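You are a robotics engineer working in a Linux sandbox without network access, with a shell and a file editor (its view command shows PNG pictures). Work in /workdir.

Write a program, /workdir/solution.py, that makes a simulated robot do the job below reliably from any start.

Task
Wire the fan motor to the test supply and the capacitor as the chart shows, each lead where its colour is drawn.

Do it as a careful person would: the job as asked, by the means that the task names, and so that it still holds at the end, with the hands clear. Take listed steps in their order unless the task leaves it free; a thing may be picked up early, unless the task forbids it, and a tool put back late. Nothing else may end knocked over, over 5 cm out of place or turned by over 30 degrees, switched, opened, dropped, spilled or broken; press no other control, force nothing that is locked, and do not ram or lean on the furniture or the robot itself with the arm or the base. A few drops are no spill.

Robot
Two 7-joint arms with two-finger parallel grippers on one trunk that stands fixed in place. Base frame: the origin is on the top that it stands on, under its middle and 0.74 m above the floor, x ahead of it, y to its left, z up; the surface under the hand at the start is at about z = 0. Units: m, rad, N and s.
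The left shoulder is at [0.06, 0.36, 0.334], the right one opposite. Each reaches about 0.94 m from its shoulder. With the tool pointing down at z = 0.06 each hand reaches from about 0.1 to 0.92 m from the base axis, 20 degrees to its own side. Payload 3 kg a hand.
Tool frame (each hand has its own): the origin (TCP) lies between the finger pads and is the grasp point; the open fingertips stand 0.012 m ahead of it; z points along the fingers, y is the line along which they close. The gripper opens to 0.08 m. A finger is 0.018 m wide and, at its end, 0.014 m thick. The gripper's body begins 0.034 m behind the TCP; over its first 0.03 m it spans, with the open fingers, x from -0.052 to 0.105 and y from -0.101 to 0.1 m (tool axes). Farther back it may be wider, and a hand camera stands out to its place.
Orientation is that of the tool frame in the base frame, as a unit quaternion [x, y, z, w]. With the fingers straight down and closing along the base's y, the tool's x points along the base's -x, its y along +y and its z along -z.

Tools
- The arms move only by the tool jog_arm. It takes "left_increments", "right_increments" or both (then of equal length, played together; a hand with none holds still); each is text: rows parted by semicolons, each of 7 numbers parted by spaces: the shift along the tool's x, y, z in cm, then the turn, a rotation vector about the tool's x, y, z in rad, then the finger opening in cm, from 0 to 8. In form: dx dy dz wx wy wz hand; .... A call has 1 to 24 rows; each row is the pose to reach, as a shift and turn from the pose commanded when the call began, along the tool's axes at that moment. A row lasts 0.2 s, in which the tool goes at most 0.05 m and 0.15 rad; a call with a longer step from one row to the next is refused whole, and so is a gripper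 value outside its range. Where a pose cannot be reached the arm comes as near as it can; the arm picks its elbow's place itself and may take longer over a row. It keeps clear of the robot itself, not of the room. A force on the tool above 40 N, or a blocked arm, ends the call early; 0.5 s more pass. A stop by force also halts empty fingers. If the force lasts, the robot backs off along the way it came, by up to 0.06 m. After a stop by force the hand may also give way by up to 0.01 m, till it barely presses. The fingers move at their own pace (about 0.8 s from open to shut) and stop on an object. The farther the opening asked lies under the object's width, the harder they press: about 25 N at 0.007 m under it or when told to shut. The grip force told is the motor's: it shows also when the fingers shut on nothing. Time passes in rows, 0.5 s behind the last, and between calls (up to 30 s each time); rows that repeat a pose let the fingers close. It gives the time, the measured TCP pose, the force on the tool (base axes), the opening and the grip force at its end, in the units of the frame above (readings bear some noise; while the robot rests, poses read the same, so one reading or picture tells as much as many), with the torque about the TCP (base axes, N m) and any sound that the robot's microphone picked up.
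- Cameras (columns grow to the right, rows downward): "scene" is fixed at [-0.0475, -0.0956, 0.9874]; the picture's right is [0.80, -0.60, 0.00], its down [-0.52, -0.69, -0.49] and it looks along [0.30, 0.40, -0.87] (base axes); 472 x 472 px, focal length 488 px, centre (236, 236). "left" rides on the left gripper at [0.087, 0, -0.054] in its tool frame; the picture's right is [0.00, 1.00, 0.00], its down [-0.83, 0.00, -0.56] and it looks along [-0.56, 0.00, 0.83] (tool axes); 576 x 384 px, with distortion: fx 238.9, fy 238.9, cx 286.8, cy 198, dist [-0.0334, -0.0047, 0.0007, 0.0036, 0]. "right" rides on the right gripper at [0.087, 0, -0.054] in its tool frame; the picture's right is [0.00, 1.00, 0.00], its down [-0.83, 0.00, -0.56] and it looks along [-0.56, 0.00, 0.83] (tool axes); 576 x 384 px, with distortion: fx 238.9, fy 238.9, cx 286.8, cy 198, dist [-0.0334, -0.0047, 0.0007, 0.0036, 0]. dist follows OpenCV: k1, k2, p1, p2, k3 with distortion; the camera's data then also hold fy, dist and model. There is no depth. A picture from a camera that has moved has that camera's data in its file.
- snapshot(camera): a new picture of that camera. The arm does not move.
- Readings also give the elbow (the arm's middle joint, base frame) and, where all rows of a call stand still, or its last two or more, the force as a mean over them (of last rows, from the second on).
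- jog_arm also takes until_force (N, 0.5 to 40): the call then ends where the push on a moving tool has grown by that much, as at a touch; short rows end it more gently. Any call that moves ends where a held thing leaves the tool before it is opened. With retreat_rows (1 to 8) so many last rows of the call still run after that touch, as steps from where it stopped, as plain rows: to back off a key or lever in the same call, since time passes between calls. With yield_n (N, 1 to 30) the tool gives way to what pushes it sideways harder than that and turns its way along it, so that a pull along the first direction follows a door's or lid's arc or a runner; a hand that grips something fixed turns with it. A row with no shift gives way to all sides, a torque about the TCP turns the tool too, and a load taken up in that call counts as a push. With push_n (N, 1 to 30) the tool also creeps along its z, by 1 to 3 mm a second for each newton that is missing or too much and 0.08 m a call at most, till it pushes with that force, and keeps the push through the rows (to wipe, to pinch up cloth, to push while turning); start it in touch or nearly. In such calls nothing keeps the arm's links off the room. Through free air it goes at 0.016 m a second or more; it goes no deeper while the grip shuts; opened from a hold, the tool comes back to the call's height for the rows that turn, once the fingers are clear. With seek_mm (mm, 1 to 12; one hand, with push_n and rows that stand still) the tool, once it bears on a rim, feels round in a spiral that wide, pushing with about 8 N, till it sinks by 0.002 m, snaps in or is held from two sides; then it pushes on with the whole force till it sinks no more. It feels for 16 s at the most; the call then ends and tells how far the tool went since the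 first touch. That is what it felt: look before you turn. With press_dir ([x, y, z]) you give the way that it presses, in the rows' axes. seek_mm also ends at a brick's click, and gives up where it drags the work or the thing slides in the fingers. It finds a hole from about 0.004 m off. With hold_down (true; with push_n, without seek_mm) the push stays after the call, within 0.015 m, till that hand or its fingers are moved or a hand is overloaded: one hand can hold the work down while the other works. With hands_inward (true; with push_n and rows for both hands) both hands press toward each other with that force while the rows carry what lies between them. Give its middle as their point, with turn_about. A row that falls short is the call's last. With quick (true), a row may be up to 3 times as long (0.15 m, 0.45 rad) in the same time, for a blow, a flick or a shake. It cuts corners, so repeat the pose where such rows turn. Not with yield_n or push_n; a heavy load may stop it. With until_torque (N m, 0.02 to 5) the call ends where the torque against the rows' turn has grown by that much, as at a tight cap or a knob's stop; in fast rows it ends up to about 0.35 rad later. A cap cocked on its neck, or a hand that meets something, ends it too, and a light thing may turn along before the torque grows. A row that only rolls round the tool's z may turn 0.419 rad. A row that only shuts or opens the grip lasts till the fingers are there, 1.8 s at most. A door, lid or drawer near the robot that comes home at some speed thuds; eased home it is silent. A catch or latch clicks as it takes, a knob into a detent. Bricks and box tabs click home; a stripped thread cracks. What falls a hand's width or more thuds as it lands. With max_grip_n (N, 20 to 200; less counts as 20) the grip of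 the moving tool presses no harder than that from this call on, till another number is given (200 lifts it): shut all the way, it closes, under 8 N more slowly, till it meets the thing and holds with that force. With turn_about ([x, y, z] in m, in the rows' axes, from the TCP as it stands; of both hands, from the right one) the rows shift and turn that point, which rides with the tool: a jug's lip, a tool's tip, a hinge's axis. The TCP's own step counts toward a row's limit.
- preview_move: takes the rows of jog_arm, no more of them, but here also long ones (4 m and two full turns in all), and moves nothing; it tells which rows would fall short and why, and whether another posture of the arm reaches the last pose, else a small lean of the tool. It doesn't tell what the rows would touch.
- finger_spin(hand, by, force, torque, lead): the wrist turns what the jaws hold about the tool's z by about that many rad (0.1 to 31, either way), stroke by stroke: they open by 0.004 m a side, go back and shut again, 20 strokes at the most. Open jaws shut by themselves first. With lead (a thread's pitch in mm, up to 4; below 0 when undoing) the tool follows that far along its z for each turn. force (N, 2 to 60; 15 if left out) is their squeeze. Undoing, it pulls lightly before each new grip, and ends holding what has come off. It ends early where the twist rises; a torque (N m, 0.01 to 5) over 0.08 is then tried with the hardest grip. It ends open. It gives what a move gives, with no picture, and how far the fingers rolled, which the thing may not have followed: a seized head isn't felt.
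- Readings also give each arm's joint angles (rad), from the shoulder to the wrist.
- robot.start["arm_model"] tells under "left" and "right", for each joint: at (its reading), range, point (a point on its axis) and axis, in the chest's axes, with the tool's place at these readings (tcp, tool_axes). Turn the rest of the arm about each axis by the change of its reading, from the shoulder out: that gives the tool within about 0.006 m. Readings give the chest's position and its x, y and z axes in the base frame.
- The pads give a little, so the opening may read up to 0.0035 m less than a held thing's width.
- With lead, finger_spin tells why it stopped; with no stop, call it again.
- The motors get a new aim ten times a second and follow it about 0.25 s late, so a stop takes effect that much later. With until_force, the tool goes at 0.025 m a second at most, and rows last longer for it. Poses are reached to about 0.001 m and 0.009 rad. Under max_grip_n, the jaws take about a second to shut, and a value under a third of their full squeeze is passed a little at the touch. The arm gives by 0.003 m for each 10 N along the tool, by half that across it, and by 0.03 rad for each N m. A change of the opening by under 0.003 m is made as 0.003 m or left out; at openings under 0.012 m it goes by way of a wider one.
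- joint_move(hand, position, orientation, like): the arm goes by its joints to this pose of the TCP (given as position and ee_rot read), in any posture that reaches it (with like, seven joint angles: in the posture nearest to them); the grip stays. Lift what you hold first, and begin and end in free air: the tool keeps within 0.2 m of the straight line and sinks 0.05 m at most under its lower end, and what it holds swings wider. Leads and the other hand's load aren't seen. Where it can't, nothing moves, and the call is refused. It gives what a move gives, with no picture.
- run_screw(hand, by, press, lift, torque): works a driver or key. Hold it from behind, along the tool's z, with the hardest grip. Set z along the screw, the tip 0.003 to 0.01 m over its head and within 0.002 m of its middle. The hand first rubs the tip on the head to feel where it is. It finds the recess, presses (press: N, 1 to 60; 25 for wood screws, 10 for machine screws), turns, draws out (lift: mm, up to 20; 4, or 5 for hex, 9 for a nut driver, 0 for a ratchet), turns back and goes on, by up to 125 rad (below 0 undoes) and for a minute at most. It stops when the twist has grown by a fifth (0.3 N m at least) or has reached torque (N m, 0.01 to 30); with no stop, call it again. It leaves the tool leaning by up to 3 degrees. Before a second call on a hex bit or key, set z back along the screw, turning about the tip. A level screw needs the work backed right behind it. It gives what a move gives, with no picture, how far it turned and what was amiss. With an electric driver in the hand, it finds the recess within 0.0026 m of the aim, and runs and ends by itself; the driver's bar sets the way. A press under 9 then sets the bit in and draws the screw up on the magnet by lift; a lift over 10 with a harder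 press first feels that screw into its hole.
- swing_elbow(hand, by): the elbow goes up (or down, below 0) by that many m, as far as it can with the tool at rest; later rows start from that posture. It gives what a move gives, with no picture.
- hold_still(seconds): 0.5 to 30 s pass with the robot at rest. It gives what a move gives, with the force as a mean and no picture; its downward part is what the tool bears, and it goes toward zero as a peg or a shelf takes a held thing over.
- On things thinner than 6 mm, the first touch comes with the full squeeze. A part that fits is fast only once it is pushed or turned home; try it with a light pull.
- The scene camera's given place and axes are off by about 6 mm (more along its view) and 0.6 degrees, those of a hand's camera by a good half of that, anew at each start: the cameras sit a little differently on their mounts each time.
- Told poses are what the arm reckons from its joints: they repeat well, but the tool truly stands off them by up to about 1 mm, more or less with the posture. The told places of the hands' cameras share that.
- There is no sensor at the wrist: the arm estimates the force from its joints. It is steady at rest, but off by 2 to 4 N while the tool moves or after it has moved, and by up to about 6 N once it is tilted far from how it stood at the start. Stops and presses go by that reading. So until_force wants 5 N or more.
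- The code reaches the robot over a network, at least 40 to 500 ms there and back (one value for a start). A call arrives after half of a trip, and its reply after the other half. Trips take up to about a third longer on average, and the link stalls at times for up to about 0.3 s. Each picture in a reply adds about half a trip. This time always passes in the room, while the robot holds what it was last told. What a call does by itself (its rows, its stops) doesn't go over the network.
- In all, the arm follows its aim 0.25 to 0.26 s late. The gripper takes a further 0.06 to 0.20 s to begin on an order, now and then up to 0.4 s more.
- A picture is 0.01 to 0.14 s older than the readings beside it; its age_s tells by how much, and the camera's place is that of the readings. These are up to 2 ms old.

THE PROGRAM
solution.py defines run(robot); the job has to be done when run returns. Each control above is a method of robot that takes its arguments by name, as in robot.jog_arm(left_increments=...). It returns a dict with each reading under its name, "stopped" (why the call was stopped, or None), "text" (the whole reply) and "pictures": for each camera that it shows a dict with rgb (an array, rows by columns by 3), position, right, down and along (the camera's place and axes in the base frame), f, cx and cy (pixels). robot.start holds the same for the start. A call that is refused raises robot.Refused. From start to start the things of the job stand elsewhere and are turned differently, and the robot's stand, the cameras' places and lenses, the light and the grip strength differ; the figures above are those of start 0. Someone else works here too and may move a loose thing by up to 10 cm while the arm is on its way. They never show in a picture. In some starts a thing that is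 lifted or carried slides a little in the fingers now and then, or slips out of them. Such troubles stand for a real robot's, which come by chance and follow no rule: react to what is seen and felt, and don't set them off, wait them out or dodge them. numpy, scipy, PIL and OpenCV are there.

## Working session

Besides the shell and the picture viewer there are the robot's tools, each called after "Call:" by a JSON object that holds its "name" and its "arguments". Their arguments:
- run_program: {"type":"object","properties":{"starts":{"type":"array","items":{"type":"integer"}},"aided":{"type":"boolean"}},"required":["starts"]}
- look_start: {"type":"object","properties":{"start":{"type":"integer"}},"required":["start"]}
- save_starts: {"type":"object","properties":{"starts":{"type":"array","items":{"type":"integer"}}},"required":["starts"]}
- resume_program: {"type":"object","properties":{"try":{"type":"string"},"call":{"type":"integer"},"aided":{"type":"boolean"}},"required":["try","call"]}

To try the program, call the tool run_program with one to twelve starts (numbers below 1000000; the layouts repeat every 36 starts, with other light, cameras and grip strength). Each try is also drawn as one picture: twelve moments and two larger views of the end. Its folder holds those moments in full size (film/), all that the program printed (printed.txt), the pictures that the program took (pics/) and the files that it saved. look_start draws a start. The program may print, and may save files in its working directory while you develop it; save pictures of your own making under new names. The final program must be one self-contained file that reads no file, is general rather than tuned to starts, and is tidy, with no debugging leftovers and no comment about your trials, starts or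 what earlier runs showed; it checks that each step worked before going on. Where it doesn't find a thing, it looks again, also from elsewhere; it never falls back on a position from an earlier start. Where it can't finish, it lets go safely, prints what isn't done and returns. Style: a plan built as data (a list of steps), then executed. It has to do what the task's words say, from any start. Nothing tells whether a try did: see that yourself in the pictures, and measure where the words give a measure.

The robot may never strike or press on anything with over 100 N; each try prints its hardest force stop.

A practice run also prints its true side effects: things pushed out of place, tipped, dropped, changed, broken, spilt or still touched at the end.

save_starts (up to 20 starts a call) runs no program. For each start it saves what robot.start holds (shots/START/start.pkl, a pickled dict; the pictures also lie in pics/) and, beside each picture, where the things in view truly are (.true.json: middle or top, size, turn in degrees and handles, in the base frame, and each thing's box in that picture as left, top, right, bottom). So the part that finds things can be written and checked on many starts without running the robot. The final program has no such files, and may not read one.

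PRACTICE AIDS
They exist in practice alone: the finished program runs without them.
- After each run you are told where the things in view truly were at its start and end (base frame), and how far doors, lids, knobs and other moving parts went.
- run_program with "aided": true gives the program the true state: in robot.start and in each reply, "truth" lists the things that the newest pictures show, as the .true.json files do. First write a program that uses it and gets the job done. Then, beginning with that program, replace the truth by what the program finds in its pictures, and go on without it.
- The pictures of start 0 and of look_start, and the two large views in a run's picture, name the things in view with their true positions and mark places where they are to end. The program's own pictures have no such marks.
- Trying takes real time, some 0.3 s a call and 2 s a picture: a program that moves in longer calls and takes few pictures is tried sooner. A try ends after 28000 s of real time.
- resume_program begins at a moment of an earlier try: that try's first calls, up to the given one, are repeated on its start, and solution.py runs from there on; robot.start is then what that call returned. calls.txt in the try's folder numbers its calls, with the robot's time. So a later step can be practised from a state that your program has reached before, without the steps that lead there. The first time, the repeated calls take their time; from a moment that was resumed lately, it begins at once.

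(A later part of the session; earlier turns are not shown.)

```bash
cd /workdir; ls; wc -l src/*.py; cat src/core.py
```

```text
bak
my
pics
runs
shots
solution.py
src
start0
  219 src/bench.py
  234 src/core.py
  144 src/leads.py
  298 src/motion.py
  113 src/panels.py
  262 src/plan.py
  155 src/task.py
  106 src/vision.py
 1531 total
from collections import namedtuple
from contextlib import contextmanager

import cv2
import numpy as np
from scipy import ndimage
from scipy.linalg import block_diag
from scipy.optimize import least_squares
from scipy.sparse.csgraph import dijkstra
from scipy.spatial.transform import Rotation

PI = np.pi
EX, EY, EZ = np.eye(3)
DOWN = np.diag([-1.0, 1.0, -1.0])
HANDS = ("left", "right")


class Trouble(Exception):
    """A step did not work out."""


# ---------------------------------------------------------------- geometry

def turn(axis, angle):
    """Rotation matrices about base axis 0, 1 or 2."""
    angle = np.asarray(angle, float)
    i, j = (axis + 1) % 3, (axis + 2) % 3
    out = np.zeros(angle.shape + (3, 3))
    out[..., axis, axis] = 1
    out[..., i, i] = out[..., j, j] = np.cos(angle)
    out[..., j, i] = np.sin(angle)
    out[..., i, j] = -np.sin(angle)
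    return out


def unit(v):
    return v / np.linalg.norm(v, axis=-1, keepdims=True)


def norm(v):
    return np.linalg.norm(v, axis=-1)


def heading(angle):
    return np.array([np.cos(angle), np.sin(angle), 0.0])


def wrap(angle):
    return (angle + PI) % (2 * PI) - PI


def tool_axes(yaw, pitch=0.0, roll=0.0):
    """The tool's axes with the camera looking along yaw; pitch leans the fingers that way."""
    return turn(2, yaw) @ turn(0, roll) @ turn(1, -pitch) @ DOWN


def angle_between(a, b):
    return np.arccos(np.clip((np.einsum("...ij,...ij", a, b) - 1) / 2, -1, 1))


def grid(*spans):
    return np.stack(np.meshgrid(*spans, indexing="ij"), -1).reshape(-1, len(spans))


def between(first, second, share):
    """The pose that lies a share of the way from one (position, axes) to another."""
    spin = Rotation.from_matrix(first[1].T @ second[1]).as_rotvec()
    return first[0] + (second[0] - first[0]) * share, first[1] @ Rotation.from_rotvec(spin * share).as_matrix()


def shifted(pose, shift):
    return pose[0] + shift, pose[1]


def withdrawn(pose, distance):
    return shifted(pose, -distance * pose[1][:, 2])


class Box:
    """An obstacle given by two corners in its own frame; with round_about, the cylinder about that axis within them."""

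    def __init__(self, low, high, origin=(0, 0, 0), axes=np.eye(3), round_about=None):
        low, high = np.array(low, float), np.array(high, float)
        self.axes, self.round_about = axes, round_about
        self.middle = np.asarray(origin) + axes @ (low + high) / 2
        self.half = (high - low) / 2

    def distance(self, points):
        local = np.abs((points - self.middle) @ self.axes)
        d = local - self.half
        if self.round_about is not None:
            k = self.round_about
            d = np.stack([d[..., k], np.hypot(local[..., k - 1], local[..., k - 2]) - self.half[k - 1]], -1)
        out = np.maximum(d, 0)
        return np.sqrt(np.einsum("...i,...i", out, out)) + np.minimum(d.max(-1), 0)

    def hides(self, eye, points):
        rays = (points - eye) @ self.axes + 1e-9
        hits = (np.array([-self.half, self.half])[:, None] - (eye - self.middle) @ self.axes) / rays
        return np.maximum(hits.min(0).max(1), 0) < np.minimum(hits.max(0).min(1), 1)


# ---------------------------------------------------------------- the arms

# Link lengths (a, d, alpha) of the right arm; the left one is its mirror image.
LINKS = [(0, 0, 0), (0, 0, -PI / 2), (0, 0.316, PI / 2), (0.0825, 0, PI / 2),
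         (-0.0825, 0.384, -PI / 2), (0, 0, PI / 2), (0.088, 0, PI / 2)]
SIGNS = np.array([1, 1, 1, -1, 1, -1, 1.0])
OFFSETS = np.array([0, 0, 0, 0, 0, PI, PI / 4])
WRIST_TO_TCP = 0.207
FLANGE = turn(2, 3 * PI / 4)

# Balls (link, x, y, z, radius) that fill the arm; link 0 is the foot, link 8 the tool, its fingers last.
BALLS = np.array(
    [(0, 0, 0, z, 0.083) for z in (-0.304, -0.269, -0.234, -0.209)]
    + [(0, -0.09, 0.035, -0.3, 0.065), (0, -0.09, -0.035, -0.3, 0.065), (0, -0.06, 0, -0.264, 0.065),
       (1, 0, 0, -0.17, 0.06), (1, 0, 0, -0.12, 0.06), (1, 0, -0.04, -0.06, 0.055),
       (1, 0, -0.03, 0, 0.06), (1, 0, -0.075, 0, 0.056),
       (2, 0, 0, 0.03, 0.06), (2, 0, 0, 0.075, 0.056), (2, 0, -0.06, 0.04, 0.055),
       (2, 0, -0.12, 0, 0.06), (2, 0, -0.17, 0, 0.06),
       (3, 0, 0, -0.1, 0.06), (3, 0, 0, -0.06, 0.055), (3, 0.04, 0.03, -0.03, 0.05),
       (3, 0.08, 0.06, 0, 0.055), (3, 0.08, 0.02, 0, 0.055),
       (4, 0, 0, 0.02, 0.055), (4, 0, 0, 0.06, 0.055), (4, -0.04, 0.04, 0.03, 0.05),
       (4, -0.08, 0.06, 0, 0.055), (4, -0.08, 0.095, 0, 0.06),
       (5, 0, 0, -0.22, 0.06), (5, 0, 0.05, -0.18, 0.045), (5, 0, 0.08, -0.14, 0.033),
       (5, 0, 0.085, -0.11, 0.033), (5, 0, 0.09, -0.08, 0.033), (5, 0, 0.095, -0.05, 0.033),
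       (5, 0, 0.03, 0, 0.05), (5, 0, 0.082, 0, 0.05),
       (6, 0, 0, 0, 0.048), (6, 0.04, 0, 0, 0.045), (6, 0.088, 0.048, 0, 0.045),
       (6, 0.088, 0.02, 0, 0.047), (6, 0.088, -0.015, 0, 0.047),
       (7, 0, 0, 0.07, 0.047), (7, 0.035, 0.035, 0.08, 0.028), (7, 0.05, 0.05, 0.083, 0.022)]
    + [(8, 0, y, -0.056, 0.021) for y in (-0.078, -0.05, 0.05, 0.078)]
    + [(8, x, y, -0.04, 0.005) for x in (-0.014, 0.014) for y in (-0.05, -0.025, 0, 0.025, 0.05)]
    + [(8, x, y, -0.04, 0.005) for x in (-0.006, 0.006) for y in (-0.092, 0.092)]
    + [(8, x, y, -0.06, 0.009) for x in (-0.011, 0.011) for y in (-0.091, 0.091)]
    + [(8, 0, y, -0.082, 0.026) for y in (-0.075, -0.04, 0.04, 0.075)]
    + [(8, 0, 0, -0.078, 0.031), (8, 0.055, 0, -0.076, 0.01), (8, 0.092, 0, -0.062, 0.013)]
    + [(8, x, y, z, 0.004) for x, z in ((0.095, -0.053), (0.083, -0.061)) for y in (-0.009, 0.009)]
    + [(8, x, y, z, 0.003) for x, z in ((-0.033, -0.047), (-0.049, -0.047), (-0.049, -0.072)) for y in (-0.015, 0.015)]
    + [(8, 0, s * y, z, r) for y, z, r in ((0.007, 0.003, 0.009), (0.012, -0.012, 0.01), (0.014, -0.026, 0.011))
       for s in (-1, 1)])
BALL_LINK = BALLS[:, 0].astype(int)
RADII = BALLS[:, 4]
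FINGER = np.arange(len(BALLS)) >= len(BALLS) - 6
TOOL = BALL_LINK == 8
INNER, OUTER = (BALL_LINK > 0) & (BALL_LINK < 5 + (BALLS[:, 3] < -0.06)), BALL_LINK >= 5
# For the balls of one arm that can meet, the distance at which they touch.
TOUCH = np.array([[ra + rb if a <= 2 or b - a >= 3 else -1 for b, rb in zip(BALL_LINK[OUTER], RADII[OUTER])]
                  for a, ra in zip(BALL_LINK[INNER], RADII[INNER])])


def ball_places(opening):
    local = BALLS[:, 1:4].copy()
    local[FINGER, 1] += np.sign(local[FINGER, 1]) * opening / 2
    return local


def gaps(a, b):
    """Distances between two sets of points, for many postures at once."""
    square = (a * a).sum(-1)[..., None] + (b * b).sum(-1)[..., None, :] - 2 * a @ np.swapaxes(b, -1, -2)
    return np.sqrt(np.maximum(square, 0))


class Arm:
    """Kinematics of one arm."""

    def __init__(self, hand, start):
        model = start["arm_model"][hand]
        self.mirror = np.array([1, -1 if hand == "left" else 1, 1.0])
        self.shoulder = np.array(start["chest position"]) + model["point"][1]
        self.range = np.array(model["range"])

    def frames(self, q):
        q = np.atleast_2d(q) * SIGNS + OFFSETS
        axes, points = [np.broadcast_to(np.eye(3), (len(q), 3, 3))], [np.zeros((len(q), 3))]
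        for i, (a, d, alpha) in enumerate(LINKS):
            r = axes[-1] @ turn(0, alpha)
            points.append(points[-1] + r[:, :, 0] * a + r[:, :, 2] * d)
            axes.append(r @ turn(2, q[:, i]))
        points.append(points[-1] + axes[-1][:, :, 2] * WRIST_TO_TCP)
        axes.append(axes[-1] @ FLANGE * self.mirror)
        return self.shoulder + np.stack(points, 1) * self.mirror, np.stack(axes, 1) * self.mirror[:, None]

    def pose(self, q):
        points, axes = self.frames(q)
        return (points[0, -1], axes[0, -1]) if np.ndim(q) == 1 else (points[:, -1], axes[:, -1])

    def balls(self, q, opening):
        points, axes = self.frames(q)
        return points[:, BALL_LINK] + (axes[:, BALL_LINK] @ ball_places(opening)[:, :, None])[..., 0]

    def slack(self, q):
        """How far the joints are from their stops."""
        return np.minimum(q - self.range[:, 0], self.range[:, 1] - q).min(-1)

    def postures(self, position, axes, count=90):
        """The joint angles that reach a pose, sampled along the last joint."""
        axes = self.mirror[:, None] * axes * self.mirror
        t7 = np.linspace(self.range[6, 0] + 0.05, self.range[6, 1] - 0.05, count) + OFFSETS[6]
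        r6 = axes @ FLANGE.T @ turn(2, -t7) @ turn(0, -PI / 2)
        home = axes[:, 2] * WRIST_TO_TCP + LINKS[6][0] * r6[:, :, 0] - (position - self.shoulder) * self.mirror
        upper, lower, crank = LINKS[2][1], LINKS[4][1], LINKS[3][0]
        l1, l2 = np.hypot(upper, crank), np.hypot(lower, crank)
        u = np.einsum("nji,nj->ni", r6, home)
        with np.errstate(invalid="ignore"):
            t4 = (np.arccos((l1 ** 2 + l2 ** 2 - norm(home) ** 2) / (2 * l1 * l2))
                  + np.arctan2(upper, crank) + np.arctan2(lower, crank) - 2 * PI)
            side = np.sign(crank - crank * np.cos(t4) - upper * np.sin(t4))
            rise = np.arcsin((crank * np.sin(t4) - upper * np.cos(t4) - lower) / np.hypot(u[:, 0], u[:, 1]))
        found = []
        for t6 in (rise, PI - rise):
            t6 = (t6 - np.arctan2(u[:, 1], u[:, 0]) + 1.2) % (2 * PI) - 1.2
            r56 = turn(0, PI / 2) @ turn(2, t6)
            v = np.einsum("nij,nj->ni", r56, u)
            t5 = np.arctan2(-v[:, 1] * side, v[:, 0] * side)
            r3 = r6 @ np.swapaxes(turn(0, PI / 2) @ turn(2, t4) @ turn(0, -PI / 2) @ turn(2, t5) @ r56, 1, 2)
            for s in (1, -1):
                found.append(np.stack([np.arctan2(s * r3[:, 1, 2], s * r3[:, 0, 2]),
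                                       s * np.arccos(np.clip(r3[:, 2, 2], -1, 1)),
                                       np.arctan2(s * r3[:, 2, 1], -s * r3[:, 2, 0]), t4, t5, t6, t7], 1))
        q = (np.vstack(found) - OFFSETS) * SIGNS
        return q[self.slack(q) > 0]

    def follow(self, q, position, axes):
        """Moves postures by the shortest way to a pose near by; tells which of them get there."""
        for step in range(5):
            points, frames = self.frames(q)
            miss = np.c_[position - points[:, -1],
                         0.2 * Rotation.from_matrix(axes @ np.swapaxes(frames[:, -1], 1, 2)).as_rotvec()]
            hinges = frames[:, 1:8, :, 2] * SIGNS[:, None] * self.mirror[1]
            jacobian = np.concatenate([np.cross(hinges, points[:, -1:] - points[:, 1:8]), 0.2 * hinges], -1)
            if step < 4:
                square = np.swapaxes(jacobian, 1, 2) @ jacobian + 1e-5 * np.eye(6)
                q = q + np.clip((jacobian @ np.linalg.solve(square, miss[..., None]))[..., 0], -0.2, 0.2)
        return q, norm(miss) < 0.001
```

```bash
cd /workdir; cat src/motion.py
```

```text
# ---------------------------------------------------------------- moving

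POLE = Box((-0.022, -0.022, 0), (0.022, 0.022, 1.0), round_about=2)
POLE_BASE = [Box((-0.057, -0.057, 0), (0.057, 0.057, 0.085), round_about=2), Box((-0.13, -0.034, 0.075), (0.086, 0.034, 0.115))]
KEEP_OFF = 0.021  # the gap that the controller keeps between parts of the robot
PARKED = {"left": np.array([-0.8, -0.45, 0, 1.9, 0, 1.5, 0]), "right": np.array([0.0, -0.45, 0, 1.9, 0, 1.5, 0])}
CABLE_LAYER = 0.04  # empty hands travel above the cables
BARRED, TOUCHING = 100.0, 3.5


def other(hand):
    return HANDS[hand == "left"]


class Body:
    """The robot: its readings, its room to move, and its motions. One arm works while the other is parked."""

    def __init__(self, robot):
        self.robot = robot
        self.state = robot.start
        self.arms = {hand: Arm(hand, robot.start) for hand in HANDS}
        self.opening = {hand: self.width(hand) for hand in HANDS}
        self.resting = {hand: self.arms[hand].balls(self.joints(hand), 0.08)[0] for hand in HANDS}
        self.furniture, self.clutter = [], []
        self.random = np.random.default_rng(1)

    def joints(self, hand):
        return np.array(self.state[hand + "_joint angles"])

    def pose(self, hand):
        return np.array(self.state[hand + "_position"]), Rotation.from_quat(self.state[hand + "_ee_rot"]).as_matrix()

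    def width(self, hand):
        return self.state[hand + "_gripper_width"]

    def room(self, points, floor=0.0):
        """How far points are from the bench and what stands on it."""
        return np.min([points[..., 2] - floor] + [box.distance(points) for box in POLE_BASE + self.furniture + self.clutter], 0)

    def tool_clearance(self, poses, opening):
        """For each pose of a hand: the gap to the robot's feet and pole beyond what must be kept, and to the room."""
        points = np.array([position + ball_places(opening)[TOOL] @ axes.T for position, axes in poses])
        feet = np.vstack([balls[BALL_LINK == 0] for balls in self.resting.values()])
        own = np.minimum((gaps(points, feet) - np.tile(RADII[BALL_LINK == 0], 2)).min(2), POLE.distance(points))
        return (own - RADII[TOOL]).min(1) - KEEP_OFF, (self.room(points, -0.02 * FINGER[TOOL]) - RADII[TOOL]).min(1)

    def clearance(self, hand, q, opening, floor=0.0):
        """The same two gaps for postures of an arm, ball by ball."""
        balls = self.arms[hand].balls(q, opening)
        bulky, foot, moving, far = RADII > 0.011, BALL_LINK == 0, BALL_LINK > 1, BALL_LINK > 3
        still, sizes = np.vstack([self.resting[other(hand)][bulky], balls[0, foot]]), np.r_[RADII[bulky], RADII[foot]]
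        own, room = np.ones((2,) + balls.shape[:2])
        own[:, moving] = POLE.distance(balls[:, moving]) - RADII[moving]
        own[:, far] = np.minimum(own[:, far], (gaps(balls[:, far], still) - sizes).min(2) - RADII[far])
        own[:, OUTER] = np.minimum(own[:, OUTER], (gaps(balls[:, INNER], balls[:, OUTER]) - TOUCH).min(1))
        room[:, moving] = self.room(balls[:, moving], floor) - RADII[moving]
        return own - KEEP_OFF, room

    def strain(self, hand, q):
        """A cost for how near the arm's links come to stops and obstacles."""
        own, room = (gap[:, ~TOOL].min(1) for gap in self.clearance(hand, q, 0.02))
        slack = self.arms[hand].slack(q)
        cost = 2 * np.exp(-own.clip(0) / 0.012) + 2 * np.exp(-room.clip(0) / 0.015) + 3 * np.exp(-slack.clip(0) / 0.1)
        return cost + BARRED * ((own < 0) | (room < 0.005) | (slack < 0.04))

    def postures(self, hand, pose, count=14):
        """Some easy and unlike postures for a pose."""
        q = self.arms[hand].postures(*pose, 64)
        if not len(q):
            return q
        cost, chosen = self.strain(hand, q), []
        for i in np.argsort(cost):
            if cost[i] < BARRED and len(chosen) < count and all(norm(q[i] - q[j]) > 0.45 for j in chosen):
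                chosen.append(i)
        return q[chosen]

    def track(self, hand, q, poses):
        """The paths of postures as the tool passes through the poses, and which of them are lost on the way."""
        paths, lost = [], np.zeros(len(q), bool)
        for pose in poses:
            last = q
            q, there = self.arms[hand].follow(q, *pose)
            lost |= ~there | (np.abs(q - last).max(1) > 0.6)
            paths.append(q)
        return np.stack(paths, 1), lost

    def crowding(self, hand, paths, free, leeway):
        """How hard paths press on their bounds, from 0 to TOUCHING and beyond; the tool counts at its free poses only."""
        arm, q = self.arms[hand], paths.reshape(-1, 7)
        counted = np.resize(free, len(q))[:, None]
        spaces = [np.where(counted | ~TOOL, gap, 1) for gap in self.clearance(hand, q, 0.013)]
        spaces += [np.where(counted, leeway(*arm.pose(q)), 1), 0.1 * (q - arm.range[:, 0]), 0.1 * (arm.range[:, 1] - q)]
        return np.logaddexp(0, TOUCHING - np.hstack(spaces) / 0.004).reshape(paths.shape[:-1] + (-1,))

    def thread(self, hand, poses):
        """A rough path of postures through poses; it passes over those that are out of reach."""
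        layers = {i: self.arms[hand].postures(*pose, 72) for i, pose in enumerate(poses) if i % 2 or i in (0, len(poses) - 1)}
        paths, totals, passed = None, None, []
        for i, q in layers.items():
            if not len(q):
                continue
            costs = 2 * np.minimum(self.strain(hand, q), 15)
            if passed:
                sums = totals + 40 * gaps(q, paths[:, -1]) ** 2 / (i - passed[-1])
                paths, totals = np.concatenate([paths[sums.argmin(1)], q[:, None]], 1), sums.min(1) + costs
            else:
                paths, totals = q[:, None], costs
            passed.append(i)
        return np.array([np.interp(np.arange(len(poses)), passed, joint) for joint in paths[totals.argmin()].T]).T

    def ease(self, hand, poses, free, leeway):
        """A path of postures that keeps off its bounds, and strictly to the poses that are not free; and its cost."""
        path = self.thread(hand, poses)
        places, frames = (np.array(part) for part in zip(*poses))
        weights = np.repeat(np.where(free[:, None], [30, 3], [1500, 300]), 3, 1)
        steps = np.diff(np.eye(len(path)), axis=0)
        smooth = np.kron(40 * steps.T @ steps, np.eye(7))
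        best = (np.inf, path, BARRED)
        for count in range(24):
            path[~free] = self.arms[hand].follow(path[~free], places[~free], frames[~free])[0]
            paths = path + 1e-5 * np.eye(8, 7, -1)[:, None]
            position, axes = self.arms[hand].pose(paths.reshape(-1, 7))
            spin = Rotation.from_matrix(axes @ np.tile(frames, (8, 1, 1)).swapaxes(1, 2)).as_rotvec()
            astray = np.c_[position - np.tile(places, (8, 1)), spin].reshape(8, -1, 6) * weights
            misses = np.concatenate([astray, self.crowding(hand, paths, free, leeway)], -1)
            total = (misses[0] ** 2).sum() + path.ravel() @ smooth @ path.ravel()
            if total < best[0]:
                gain, worst = best[0] - total, np.abs(misses[0]).max()
                best = (total, path, worst + total / 50 + BARRED * (worst > TOUCHING - 0.5 or np.abs(steps @ path).max() > 0.5))
                if gain < 0.01 * total:
                    break
            slopes = np.moveaxis(misses[1:] - misses[0], 0, 1) / 1e-5
            curve = block_diag(*slopes @ slopes.swapaxes(1, 2)) + smooth + (1 + count) * np.eye(path.size)
            step = np.linalg.solve(curve, (slopes @ misses[0, ..., None]).ravel() + smooth @ path.ravel())
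            path = path - step.reshape(-1, 7) * min(1, 0.3 / np.abs(step).max())
        return best[1:]

    def find_path(self, hand, begin, goal, tries):
        """Joint-space waypoints for an empty hand between two postures, or None."""
        arm, ends = self.arms[hand], np.array([begin, goal])
        wanted = np.array([[0.016], [0.02], [0.012]])

        def margins(q):
            return np.array([gap.min(1) for gap in self.clearance(hand, q, self.width(hand), CABLE_LAYER)] + [0.1 * arm.slack(q)])

        def free(q):
            away = np.abs(q[:, None] - ends).max(2) * 0.04 - 0.003
            return (margins(q) > np.minimum((at_ends[:, None] + away).min(2), wanted)).all(0)

        def passable(a, b):
            q = np.linspace(a, b, int(np.abs(b - a).max() / 0.04) + 2)
            points = arm.pose(q)[0]
            line = np.linspace(points[0], points[-1], len(q))
            return norm(points - line).max() < 0.12 and points[:, 2].min() > line[:, 2].min() - 0.04 and free(q).all()

        def grow(tree, target):
            """Extends a tree toward a posture, as far as the way is free."""
            nodes, parents = tree
            i = int(np.argmin(norm(np.array(nodes) - target)))
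            step = (target - nodes[i]) * min(1, 0.4 / (norm(target - nodes[i]) + 1e-9))
            q = nodes[i] + np.linspace(0, 1, 8)[1:, None] * step
            count = np.cumprod(free(q)).sum()
            if count > 1:
                nodes.append(q[count - 1])
                parents.append(i)
            return count

        def branch(nodes, parents):
            chain = [len(nodes) - 1]
            while chain[-1]:
                chain.append(parents[chain[-1]])
            return [nodes[i] for i in chain]

        at_ends = margins(ends)
        if passable(begin, goal):
            return [goal]
        trees = [([begin], [0]), ([goal], [0])]
        for tree, end in zip(trees, ends):
            for q in self.track(hand, end[None], [shifted(arm.pose(end), 0.03 * i * EZ) for i in (1, 2, 3)])[0][0]:
                grow(tree, q)
        for n in range(tries):
            first, second = trees[::1 if n % 2 else -1]
            if n % 4 < 2:
                target = begin + (goal - begin) * self.random.random() + self.random.normal(size=7) * (0.25 + n / tries)
            else:
                target = first[0][int(len(first[0]) * self.random.random() ** 0.5)] + self.random.normal(size=7) * 0.25
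            if grow(first, np.clip(target, arm.range[:, 0] + 0.06, arm.range[:, 1] - 0.06)) > 1:
                while grow(second, first[0][-1]) == 7:
                    if norm(second[0][-1] - first[0][-1]) < 1e-6:
                        return self.shorten(branch(*trees[0])[::-1] + branch(*trees[1])[1:], passable)[1:]
        return None

    def shorten(self, path, passable):
        for _ in range(100):
            if len(path) < 3:
                break
            i = self.random.integers(1, len(path) - 1)
            if passable(path[i - 1], path[i + 1]):
                del path[i]
                continue
            moved = path[i] + ((path[i - 1] + path[i + 1]) / 2 - path[i]) * self.random.random(7)
            if passable(path[i - 1], moved) and passable(moved, path[i + 1]):
                path[i] = moved
        return path

    def swing(self, hand, q):
        """Goes by the joints to a posture; tells whether the robot took the order."""
        position, axes = self.arms[hand].pose(q)
        try:
            self.state = self.robot.joint_move(hand=hand, position=position.tolist(), like=q.tolist(),
                                               orientation=Rotation.from_matrix(axes).as_quat().tolist())
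        except self.robot.Refused as why:
            print("DBG refused", hand, q.round(2).tolist(), self.joints(hand).round(2).tolist(), np.min(self.clearance(hand, q, 0.013), 2).round(3).ravel().tolist(), why)
            return False
        if np.abs(self.joints(hand) - q).max() > 0.35: print("DBG swing off", hand, (self.joints(hand) - q).round(2))
        if self.state["stopped"]:
            raise Trouble(f"the {hand} arm was stopped: {self.state['stopped']}")
        return True

    def travel(self, hand, goal):
        """Goes round the obstacles to a posture. A leg that the robot refuses is gone in short steps."""
        for _ in range(3):
            begin = self.joints(hand)
            path = self.find_path(hand, begin, goal, 200)
            if path is None:
                legs = [self.find_path(hand, *ends, 700) for ends in ((begin, PARKED[hand]), (PARKED[hand], goal))]
                if None in legs:
                    break
                path = legs[0] + legs[1]
            for q in path:
                begin = self.joints(hand)
                if not self.swing(hand, q):
                    self.sweep(hand, np.linspace(begin, q, int(norm(q - begin) / 0.15) + 2)[1:], 25)
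                if np.abs(self.joints(hand) - q).max() > 0.4:
                    break
            else:
                return
        print("DBG noway", hand, self.joints(hand).round(3).tolist(), goal.round(3).tolist(), self.width(hand))
        raise Trouble(f"the {hand} arm found no way")

    def sweep(self, hand, path, force):
        """Takes the tool gently along a path of postures; the arm is set right where it drifts from them."""
        for part in np.array_split(path, -(-len(path) // 5)):
            there = self.glide(hand, *map(self.arms[hand].pose, part), until_force=force)
            print("DBG sweep", there, (self.joints(hand) - part[-1]).round(2), self.pose(hand)[0].round(3), self.state["stopped"])
            if self.state["stopped"]:
                raise Trouble(f"the {hand} hand was held up on its way")
            if not there or np.abs(self.joints(hand) - part[-1]).max() > 0.25:
                self.swing(hand, part[-1])

    def park(self, hand):
        if norm(self.pose(hand)[0] - self.arms[hand].pose(PARKED[hand])[0]) > 0.02:
            self.travel(hand, PARKED[hand])
        self.resting[hand] = self.arms[hand].balls(self.joints(hand), 0.08)[0]

    @contextmanager
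    def alone(self, hand):
        """For planning: takes the other arm as parked."""
        idle = other(hand)
        kept, self.resting[idle] = self.resting[idle], self.arms[idle].balls(PARKED[idle], 0.08)[0]
        yield
        self.resting[idle] = kept

    def go(self, hand, goal):
        """Takes an empty hand to a posture, with the other one out of the way."""
        self.park(other(hand))
        self.travel(hand, goal)

    def effort(self, hand, q):
        return norm((q - self.joints(hand)) * [1, 1, 1, 1, 0.7, 0.7, 0.5])

    def rows(self, hand, poses):
        here, axes = self.pose(hand)
        rows = [np.r_[(p - here) @ axes * 100, Rotation.from_matrix(axes.T @ r).as_rotvec(), self.opening[hand] * 100]
                for p, r in poses]
        return {hand + "_increments": "; ".join(" ".join(f"{value:.4f}" for value in row) for row in rows)}

    def jog(self, hand, poses, **options):
        """Plays poses, given in the base frame, as the rows of one call."""
        self.state = self.robot.jog_arm(**self.rows(hand, poses), **options)
        return self.state

    def glide(self, hand, *poses, step=0.02, until_force=15):
        """Moves the tool in straight lines through poses, until it is held up; tells whether it got there."""
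        rows = []
        for first, second in zip((self.pose(hand),) + poses, poses):
            count = int(max(norm(second[0] - first[0]), angle_between(second[1], first[1]) / 6) / step) + 1
            rows += [between(first, second, (i + 1) / count) for i in range(count)]
        for i in range(0, len(rows), 24):
            if self.jog(hand, rows[i:i + 24], until_force=until_force)["stopped"]:
                break
        return norm(self.pose(hand)[0] - poses[-1][0]) < 0.0025 and angle_between(self.pose(hand)[1], poses[-1][1]) < 0.04

    def grip(self, hand, opening):
        self.opening[hand] = opening
        self.jog(hand, [self.pose(hand)])
```

```bash
cd /workdir; cat src/plan.py
```

```text
# ---------------------------------------------------------------- planning

# A way to hold a lead: with the camera over the cable (flip 0) or over the pin (flip 1), the fingers leaning toward the
# pin by pitch, so far back from the plug's front, their tips reaching so far below its axis. A hold on the cable has a
# site: its spot (x, y, yaw) in the plug's frame.
Hold = namedtuple("Hold", "flip pitch back dip site", defaults=[None])
# A way to take or set a plug: the tool's poses on the way in, the fingers' opening, postures for the first pose, their costs.
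Way = namedtuple("Way", "hand hold plug poses opening postures costs")
# A way to take a plug, a way to set it, and the postures from above the plug to before its goal.
Route = namedtuple("Route", "take put path cost")

PLUG_HOLDS = [Hold(flip, np.radians(pitch), back, 0.004)
              for flip, pitches in ((0, (10, 18, 25, 31)), (1, (0, 6, 12, 20, 35)))
              for pitch in pitches for back in (0.012, 0.016, 0.02)]
MOVE_HOLDS = [Hold(flip, np.radians(pitch), back, 0.004)
              for flip, pitches in ((0, (-40, -20, 0, 20)), (1, (-15, 0, 20, 40))) for pitch in pitches for back in (0.012, 0.022)]
CABLE_HOLDS = [Hold(flip, np.radians(pitch), 0.0, 0.0058) for flip in (0, 1) for pitch in (0, 15, -15)]
SKEWS = (0.0, -0.55, 0.55)
WIDE, OPEN, AJAR = 0.034, 0.026, 0.02
HOVER, LOW, HIGH = 0.06, 0.035, 0.085
LANES = grid(np.arange(-0.08, 0.6, 0.02), np.arange(-0.14, 1.0, 0.02), [0.0])
STAGES = grid(np.arange(0.02, 0.45, 0.025), np.arange(-0.04, 0.92, 0.025), np.arange(-4, 5) * PI / 6)
STAGE_OUTLINE = np.array([(PIN, 0), (-BODY / 2, 0), (-BODY - BOOT, 0), (-0.08, 0)])


def grasp(frame, hold):
    """The tool's pose that holds a plug."""
    origin, axes = frame
    if hold.site:
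        origin, axes = origin + axes @ [*hold.site[:2], 0], axes @ turn(2, hold.site[2])
    rise = 0.012 * np.cos(hold.pitch) + 0.009 * abs(np.sin(hold.pitch)) - hold.dip
    return (origin + axes @ [-hold.back - rise * np.tan(hold.pitch), 0, rise],
            axes @ turn(1, -hold.pitch) @ DOWN @ turn(2, PI * hold.flip))


def held_frame(pose, hold):
    """The frame of a plug that the tool holds."""
    position, axes = grasp((np.zeros(3), np.eye(3)), hold)
    return pose[0] - pose[1] @ axes.T @ position, pose[1] @ axes.T


def tightness(own, room):
    """A cost for small gaps between the tool and the robot or the room."""
    return 2 * np.exp(-own.clip(0) / 0.008) + 2 * np.exp(-room.clip(0) / 0.004) + BARRED * ((own < 0) | (room < 0.0005))


class Planner:
    """Finds routes for the plugs. It shuns the tool's poses at which something has gone wrong."""

    def __init__(self, body, bench):
        self.body, self.bench = body, bench
        self.failures = []
        self.lanes = None

    def doubt(self, pose):
        return sum(4 * np.exp(-(norm(pose[0] - position) / 0.025) ** 2 - (angle_between(pose[1], axes) / 0.3) ** 2)
                   for position, axes in self.failures)

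    def way(self, hand, hold, plug, poses, opening, cost):
        body = self.body
        with body.alone(hand):
            q = body.postures(hand, poses[0])
            if not len(q):
                return []
            paths, lost = body.track(hand, q, [between(a, b, share) for a, b in zip(poses, poses[1:]) for share in (0, 0.5, 1)])
            costs = body.strain(hand, paths.reshape(-1, 7)).reshape(len(q), -1).max(1) + BARRED * lost
        costs += cost + (hand == "right") + self.doubt(poses[-1])
        return [Way(hand, hold, plug, poses, opening, q[costs < BARRED], costs[costs < BARRED])] if costs.min() < BARRED else []

    def ways_to_socket(self, socket):
        """The best ways to push a plug into a socket, a few for each kind of hold."""
        self.bench.set_clutter()
        options = [(hold, roll, gap) for hold in PLUG_HOLDS for roll in np.radians(np.arange(-40, 41, 10)) for gap in (0.003, 0.008)]
        paths = []
        for hold, roll, gap in options:
            home = grasp((self.bench.mouth(socket), turn(0, roll)), hold)
            before = shifted(home, -(PIN + gap) * EX)
            paths.append([shifted(before, 0.035 * EZ), before, home])
        costs = tightness(*self.body.tool_clearance(sum(paths, []), AJAR)).reshape(-1, 3).max(1)
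        costs += [0.5 * abs(roll) + 0.3 * (gap < 0.005) + 30 * abs(hold.back - 0.016) for hold, roll, gap in options]
        ways, tried = [], set()
        for i in np.argsort(costs)[:(costs < BARRED).sum()]:
            hold, roll, _ = options[i]
            for hand in HANDS:
                if (hand, hold[:2], roll) not in tried and sum((way.hand, way.hold[:2]) == (hand, hold[:2]) for way in ways) < 2:
                    tried.add((hand, hold[:2], roll))
                    ways += self.way(hand, hold, None, paths[i], AJAR, costs[i])
        return ways

    def snag(self, plug, pose, opening):
        """A cost for cables that lie where the fingers come down."""
        across = pose[1][:2, 1]
        cost = 0
        for lead in self.bench.loose:
            along, aside = np.abs((lead.cable[:, :2] - pose[0][:2]) @ [[-across[1], across[0]], across]).T
            cost += 3 * ((along < 0.015) & (aside < opening / 2 + 0.016) & (aside >= 0.008 * (lead.colour == plug.colour))).any()
        return cost

    def ways_to_plug(self, plug, grips, skews=(0.0,)):
        """The ways to take a plug off the bench, or to lay it there, with the given pairs of hand and hold.
        Fingers that come down askew turn the plug as they shut."""
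        ways = []
        for hand, hold in grips:
            options = []
            for skew in skews:
                pose = grasp(lying(plug.spot), hold._replace(back=0, site=(-hold.back, 0, skew)) if skew else hold)
                opening = WIDE if skew else OPEN
                for above, cost in ((shifted(pose, HOVER * EZ), 0), (withdrawn(pose, HOVER), 0.3)):
                    own, room = self.body.tool_clearance([above, between(above, pose, 0.5), pose], opening)
                    cost += tightness(own, room - 0.002).max() + 3 * abs(skew) + self.snag(plug, pose, opening)
                    options.append((cost + self.doubt(pose), cost, [above, pose], opening))
            _, cost, poses, opening = min(options, key=lambda option: option[0])
            if cost < BARRED:
                ways += self.way(hand, hold, plug, poses, opening, cost)
        return ways

    def ways_to_move(self, plug):
        """The ways to take a plug that is only to be laid elsewhere: by its body, or by the cable near it."""
        self.bench.set_clutter(plug)
        ways = self.ways_to_plug(plug, [(hand, hold) for hand in HANDS for hold in MOVE_HOLDS], SKEWS)
        self.bench.set_clutter()
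        sites = 0
        for count, spot in list(enumerate(plug.cable))[1:-1:2]:
            site = (*(spot - plug.spot)[:2] @ turn(2, plug.spot[2])[:2, :2], spot[2] - plug.spot[2])
            found = self.ways_to_plug(plug, [(hand, hold._replace(site=site)) for hand in HANDS for hold in CABLE_HOLDS])
            ways += [way._replace(costs=way.costs + 2.5 + 0.4 * count + 2 * abs(way.hold.pitch)) for way in found]
            sites += bool(found)
            if sites == 3:
                break
        return sorted(ways, key=lambda way: way.costs.min())

    def leeway(self, colour, hold):
        """The gaps that a carried plug must keep: to the room, and the slack in its lead."""
        origin, axes = held_frame((np.zeros(3), np.eye(3)), hold)
        ends = np.array([origin + axes[:, 0] * x for x in (PIN, 0, -BODY - BOOT)])
        anchor = self.bench.anchor(colour)

        def spare(positions, frames):
            points = positions[:, None] + ends @ np.swapaxes(frames, 1, 2)
            slack = TETHER + 0.03 - norm(points[:, 2] - (points[:, 2] if anchor is None else anchor))
            return np.c_[self.body.room(points), slack]
        return spare

    def lane(self, begin, end, height):
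        """Points along the bench between two places that lead round the panels' front, so that a cable stays free."""
        if self.lanes is None:
            supply, motor, capacitor = np.c_[self.bench.panels, np.zeros(3)]
            blocks = [Box((0, -0.055, -1), (1, 0.055, 1), panel) for panel in (supply, capacitor)]
            blocks += [Box((0, -0.085, -1), (1, 0.1, 1), motor), Box((-1, -0.06, -1), (0.09, 0.06, 1)),
                       Box((-1, -0.09, -1), (0.09, 0.09, 1), self.body.arms["left"].shoulder)]
            toll = 1 + 8 * np.exp(-np.min([block.distance(LANES) for block in blocks], 0) / 0.02)
            lengths = gaps(LANES, LANES)
            self.lanes = lengths * (lengths < 0.046) * (toll + toll[:, None])
        first, last = gaps(np.array([begin, end]), LANES).argmin(1)
        previous, nodes = dijkstra(self.lanes, indices=last, return_predecessors=True)[1], [first]
        while nodes[-1] != last:
            nodes.append(previous[nodes[-1]])
        points = np.vstack([begin, LANES[nodes[1:-1]] + height * EZ, end])
        points[1:-1] = (points[:-2] + 2 * points[1:-1] + points[2:]) / 4
        return points

    def carrying(self, begin, end, hold, height):
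        """The tool's poses as it carries a plug from one pose to another, turning it the short way before the panels."""
        (begin, first), (end, last) = held_frame(begin, hold), held_frame(end, hold)
        middle = np.array([-BODY / 2, 0, 0])
        points = self.lane(begin + first @ middle, end + last @ middle, height)
        lengths = np.r_[0, np.cumsum(norm(np.diff(points, axis=0)))] + 1e-6
        faces, across = self.bench.panels.T
        passing = (points[:, 0] < faces.max()) & (points[:, 1] > across[2] - 0.03) & (points[:, 1] < across[0] + 0.03)
        turned = min(max(np.r_[lengths[passing], 1][0], 0.06), lengths[-1])
        spin = angle_between(first, last)
        effort = lengths / 0.025 + spin / 0.2 * ramp(lengths, 0, turned)
        poses = []
        for length in np.interp(np.linspace(0, effort[-1], int(effort[-1]) + 3), effort, lengths):
            axes = between((begin, first), (end, last), min(length / turned, 1))[1]
            poses.append(grasp((np.array([np.interp(length, lengths, part) for part in points.T]) - axes @ middle, axes), hold))
        return poses

    def join(self, take, put):
        """The route by a way to take a plug and a way to set it. It keeps low, so that the plug's mate stays where it lies,
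        unless the plug has to pass over its seated mate."""
        body, hand, colour = self.body, take.hand, take.plug.colour
        self.bench.set_clutter(take.plug)
        passing = put.plug is None and self.bench.due(colour) == 1
        lifted = between(*take.poses, 0.0 if passing else 0.55)
        arrived = between(*put.poses[:2], 0.0 if passing else 0.55 if put.plug else 0.8)
        carried = self.carrying(lifted, arrived, take.hold, HIGH if passing else LOW)
        poses = take.poses + carried + put.poses[1:] + put.poses[:1]
        free = np.pad(np.ones(len(carried) - 2, bool), (3, len(put.poses) + 1))
        with body.alone(hand):
            path, cost = body.ease(hand, poses, free, self.leeway(colour, take.hold))
        path = np.vstack([path[0], path[2:2 + len(carried)]])
        print("DBG   route", take.plug.colour, take.plug.spot.round(3), hand, take.hold.flip, round(np.degrees(take.hold.pitch)), take.hold.back, take.hold.site and np.round(take.hold.site, 2), "cost", round(take.costs.min(), 1), round(put.costs.min(), 1), round(cost, 1), len(path))
        return Route(take, put, path, cost + take.costs.min() + put.costs.min() + 0.1 * body.effort(hand, path[0]))

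    def route(self, takes, puts, count=8):
        """The best route by some ways to take a plug and some to set it, or None."""
        pairs = [(take, put) for take in takes for put in puts if take[:2] == put[:2]]
        costs = np.array([(take.costs[:, None] + put.costs + 0.7 * norm(take.postures[:, None] - put.postures)).min()
                          for take, put in pairs])
        best = None
        for _ in range(min(count, len(pairs))):
            take, put = pairs[costs.argmin()]
            if best and costs.min() > best.cost - 1:
                break
            costs[costs.argmin()] = np.inf
            costs += [0.7 * (way.plug is take.plug and (way.hand, way.hold.flip) == (take.hand, take.hold.flip)) for way, _ in pairs]
            route = self.join(take, put)
            if route.cost < (best.cost if best else BARRED):
                best = route
        return best

    def crossing(self, plug, mate, socket):
        """Whether seating this plug first would swing its mate in before the panels, where it is hard to get at."""
        return (mate.spot - plug.spot) @ heading(plug.spot[2] + PI / 2) * (self.bench.panels[1, 1] - self.bench.mouth(socket)[1]) > 0

    def route_to_socket(self, plugs, socket, puts):
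        takes = []
        for plug in plugs:
            self.bench.set_clutter(plug)
            cost = 5 * any(self.crossing(plug, mate, socket) for mate in plugs)
            takes += [way._replace(costs=way.costs + cost) for way in self.ways_to_plug(plug, {put[:2] for put in puts}, SKEWS)]
        return self.route(takes, puts)

    def stages(self, plug, puts):
        """Open spots to which a plug can be moved and from which it can be taken to its socket, the nearest first."""
        body, bench = self.body, self.bench
        bench.set_clutter(plug)
        outline = place(STAGES, STAGE_OUTLINE)
        strewn = np.vstack([np.zeros((1, 3))] + [np.vstack([lead.cable, middle_of(lead.spot)]) for lead in bench.loose
                                                 if lead.colour != plug.colour])
        free = np.min([body.room(outline, -1.0).min(1), gaps(outline[..., :2], strewn[:, :2])[:, :3].min((1, 2)),
                       norm(outline - body.arms["left"].shoulder * [1, 1, 0]).min(1) - 0.12, outline[..., 0].min(1) + 0.03], 0)
        shift = norm(STAGES[:, :2] - plug.spot[:2])
        costs = 12 * shift + 0.8 * np.abs(STAGES[:, 2] - wrap(plug.spot[2])) + 0.3 * np.abs(STAGES[:, 2]) + 5 * np.exp(-free.clip(0) / 0.025)
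        costs += 0.5 * len(self.failures) * body.random.random(len(STAGES)) + BARRED * ((shift < 0.03) | (np.abs(STAGES[:, 2] - wrap(plug.spot[2])) > 3))
        anchor = bench.anchor(plug.colour)
        if anchor is not None:
            costs += BARRED * (np.abs(norm(outline[:, 2] - anchor) - 0.16) > 0.1)
        tried, holds = [], {put.hold for put in puts}
        for spot in STAGES[np.argsort(costs)[:min((costs < BARRED).sum(), 1500)]]:
            if any(norm(spot[:2] - old[:2]) < 0.06 and abs(wrap(spot[2] - old[2])) < 0.6 for old in tried):
                continue
            bench.set_clutter(plug)
            own, room = body.tool_clearance([grasp(lying(spot), hold) for hold in holds], 2 * OPEN)
            if np.minimum(own - 0.02, room - 0.01).max() > 0:
                tried.append(spot)
                yield plug._replace(spot=spot, cable=plug.cable[:0])

    def route_to_stage(self, takes, puts):
        """A route that lays a plug where it can be taken for one of the ways to its socket."""
        for plug in {id(take.plug): take.plug for take in takes}.values():
            chosen = [take for take in takes if take.plug is plug][:8]
            for _, stage in zip(range(12), self.stages(plug, puts)):
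                lays = self.ways_to_plug(stage, {take[:2] for take in chosen})
                if lays and self.route(self.ways_to_plug(stage, {put[:2] for put in puts}), puts, 2):
                    route = self.route(chosen, lays, 3)
                    if route:
                        return route
        return None
```

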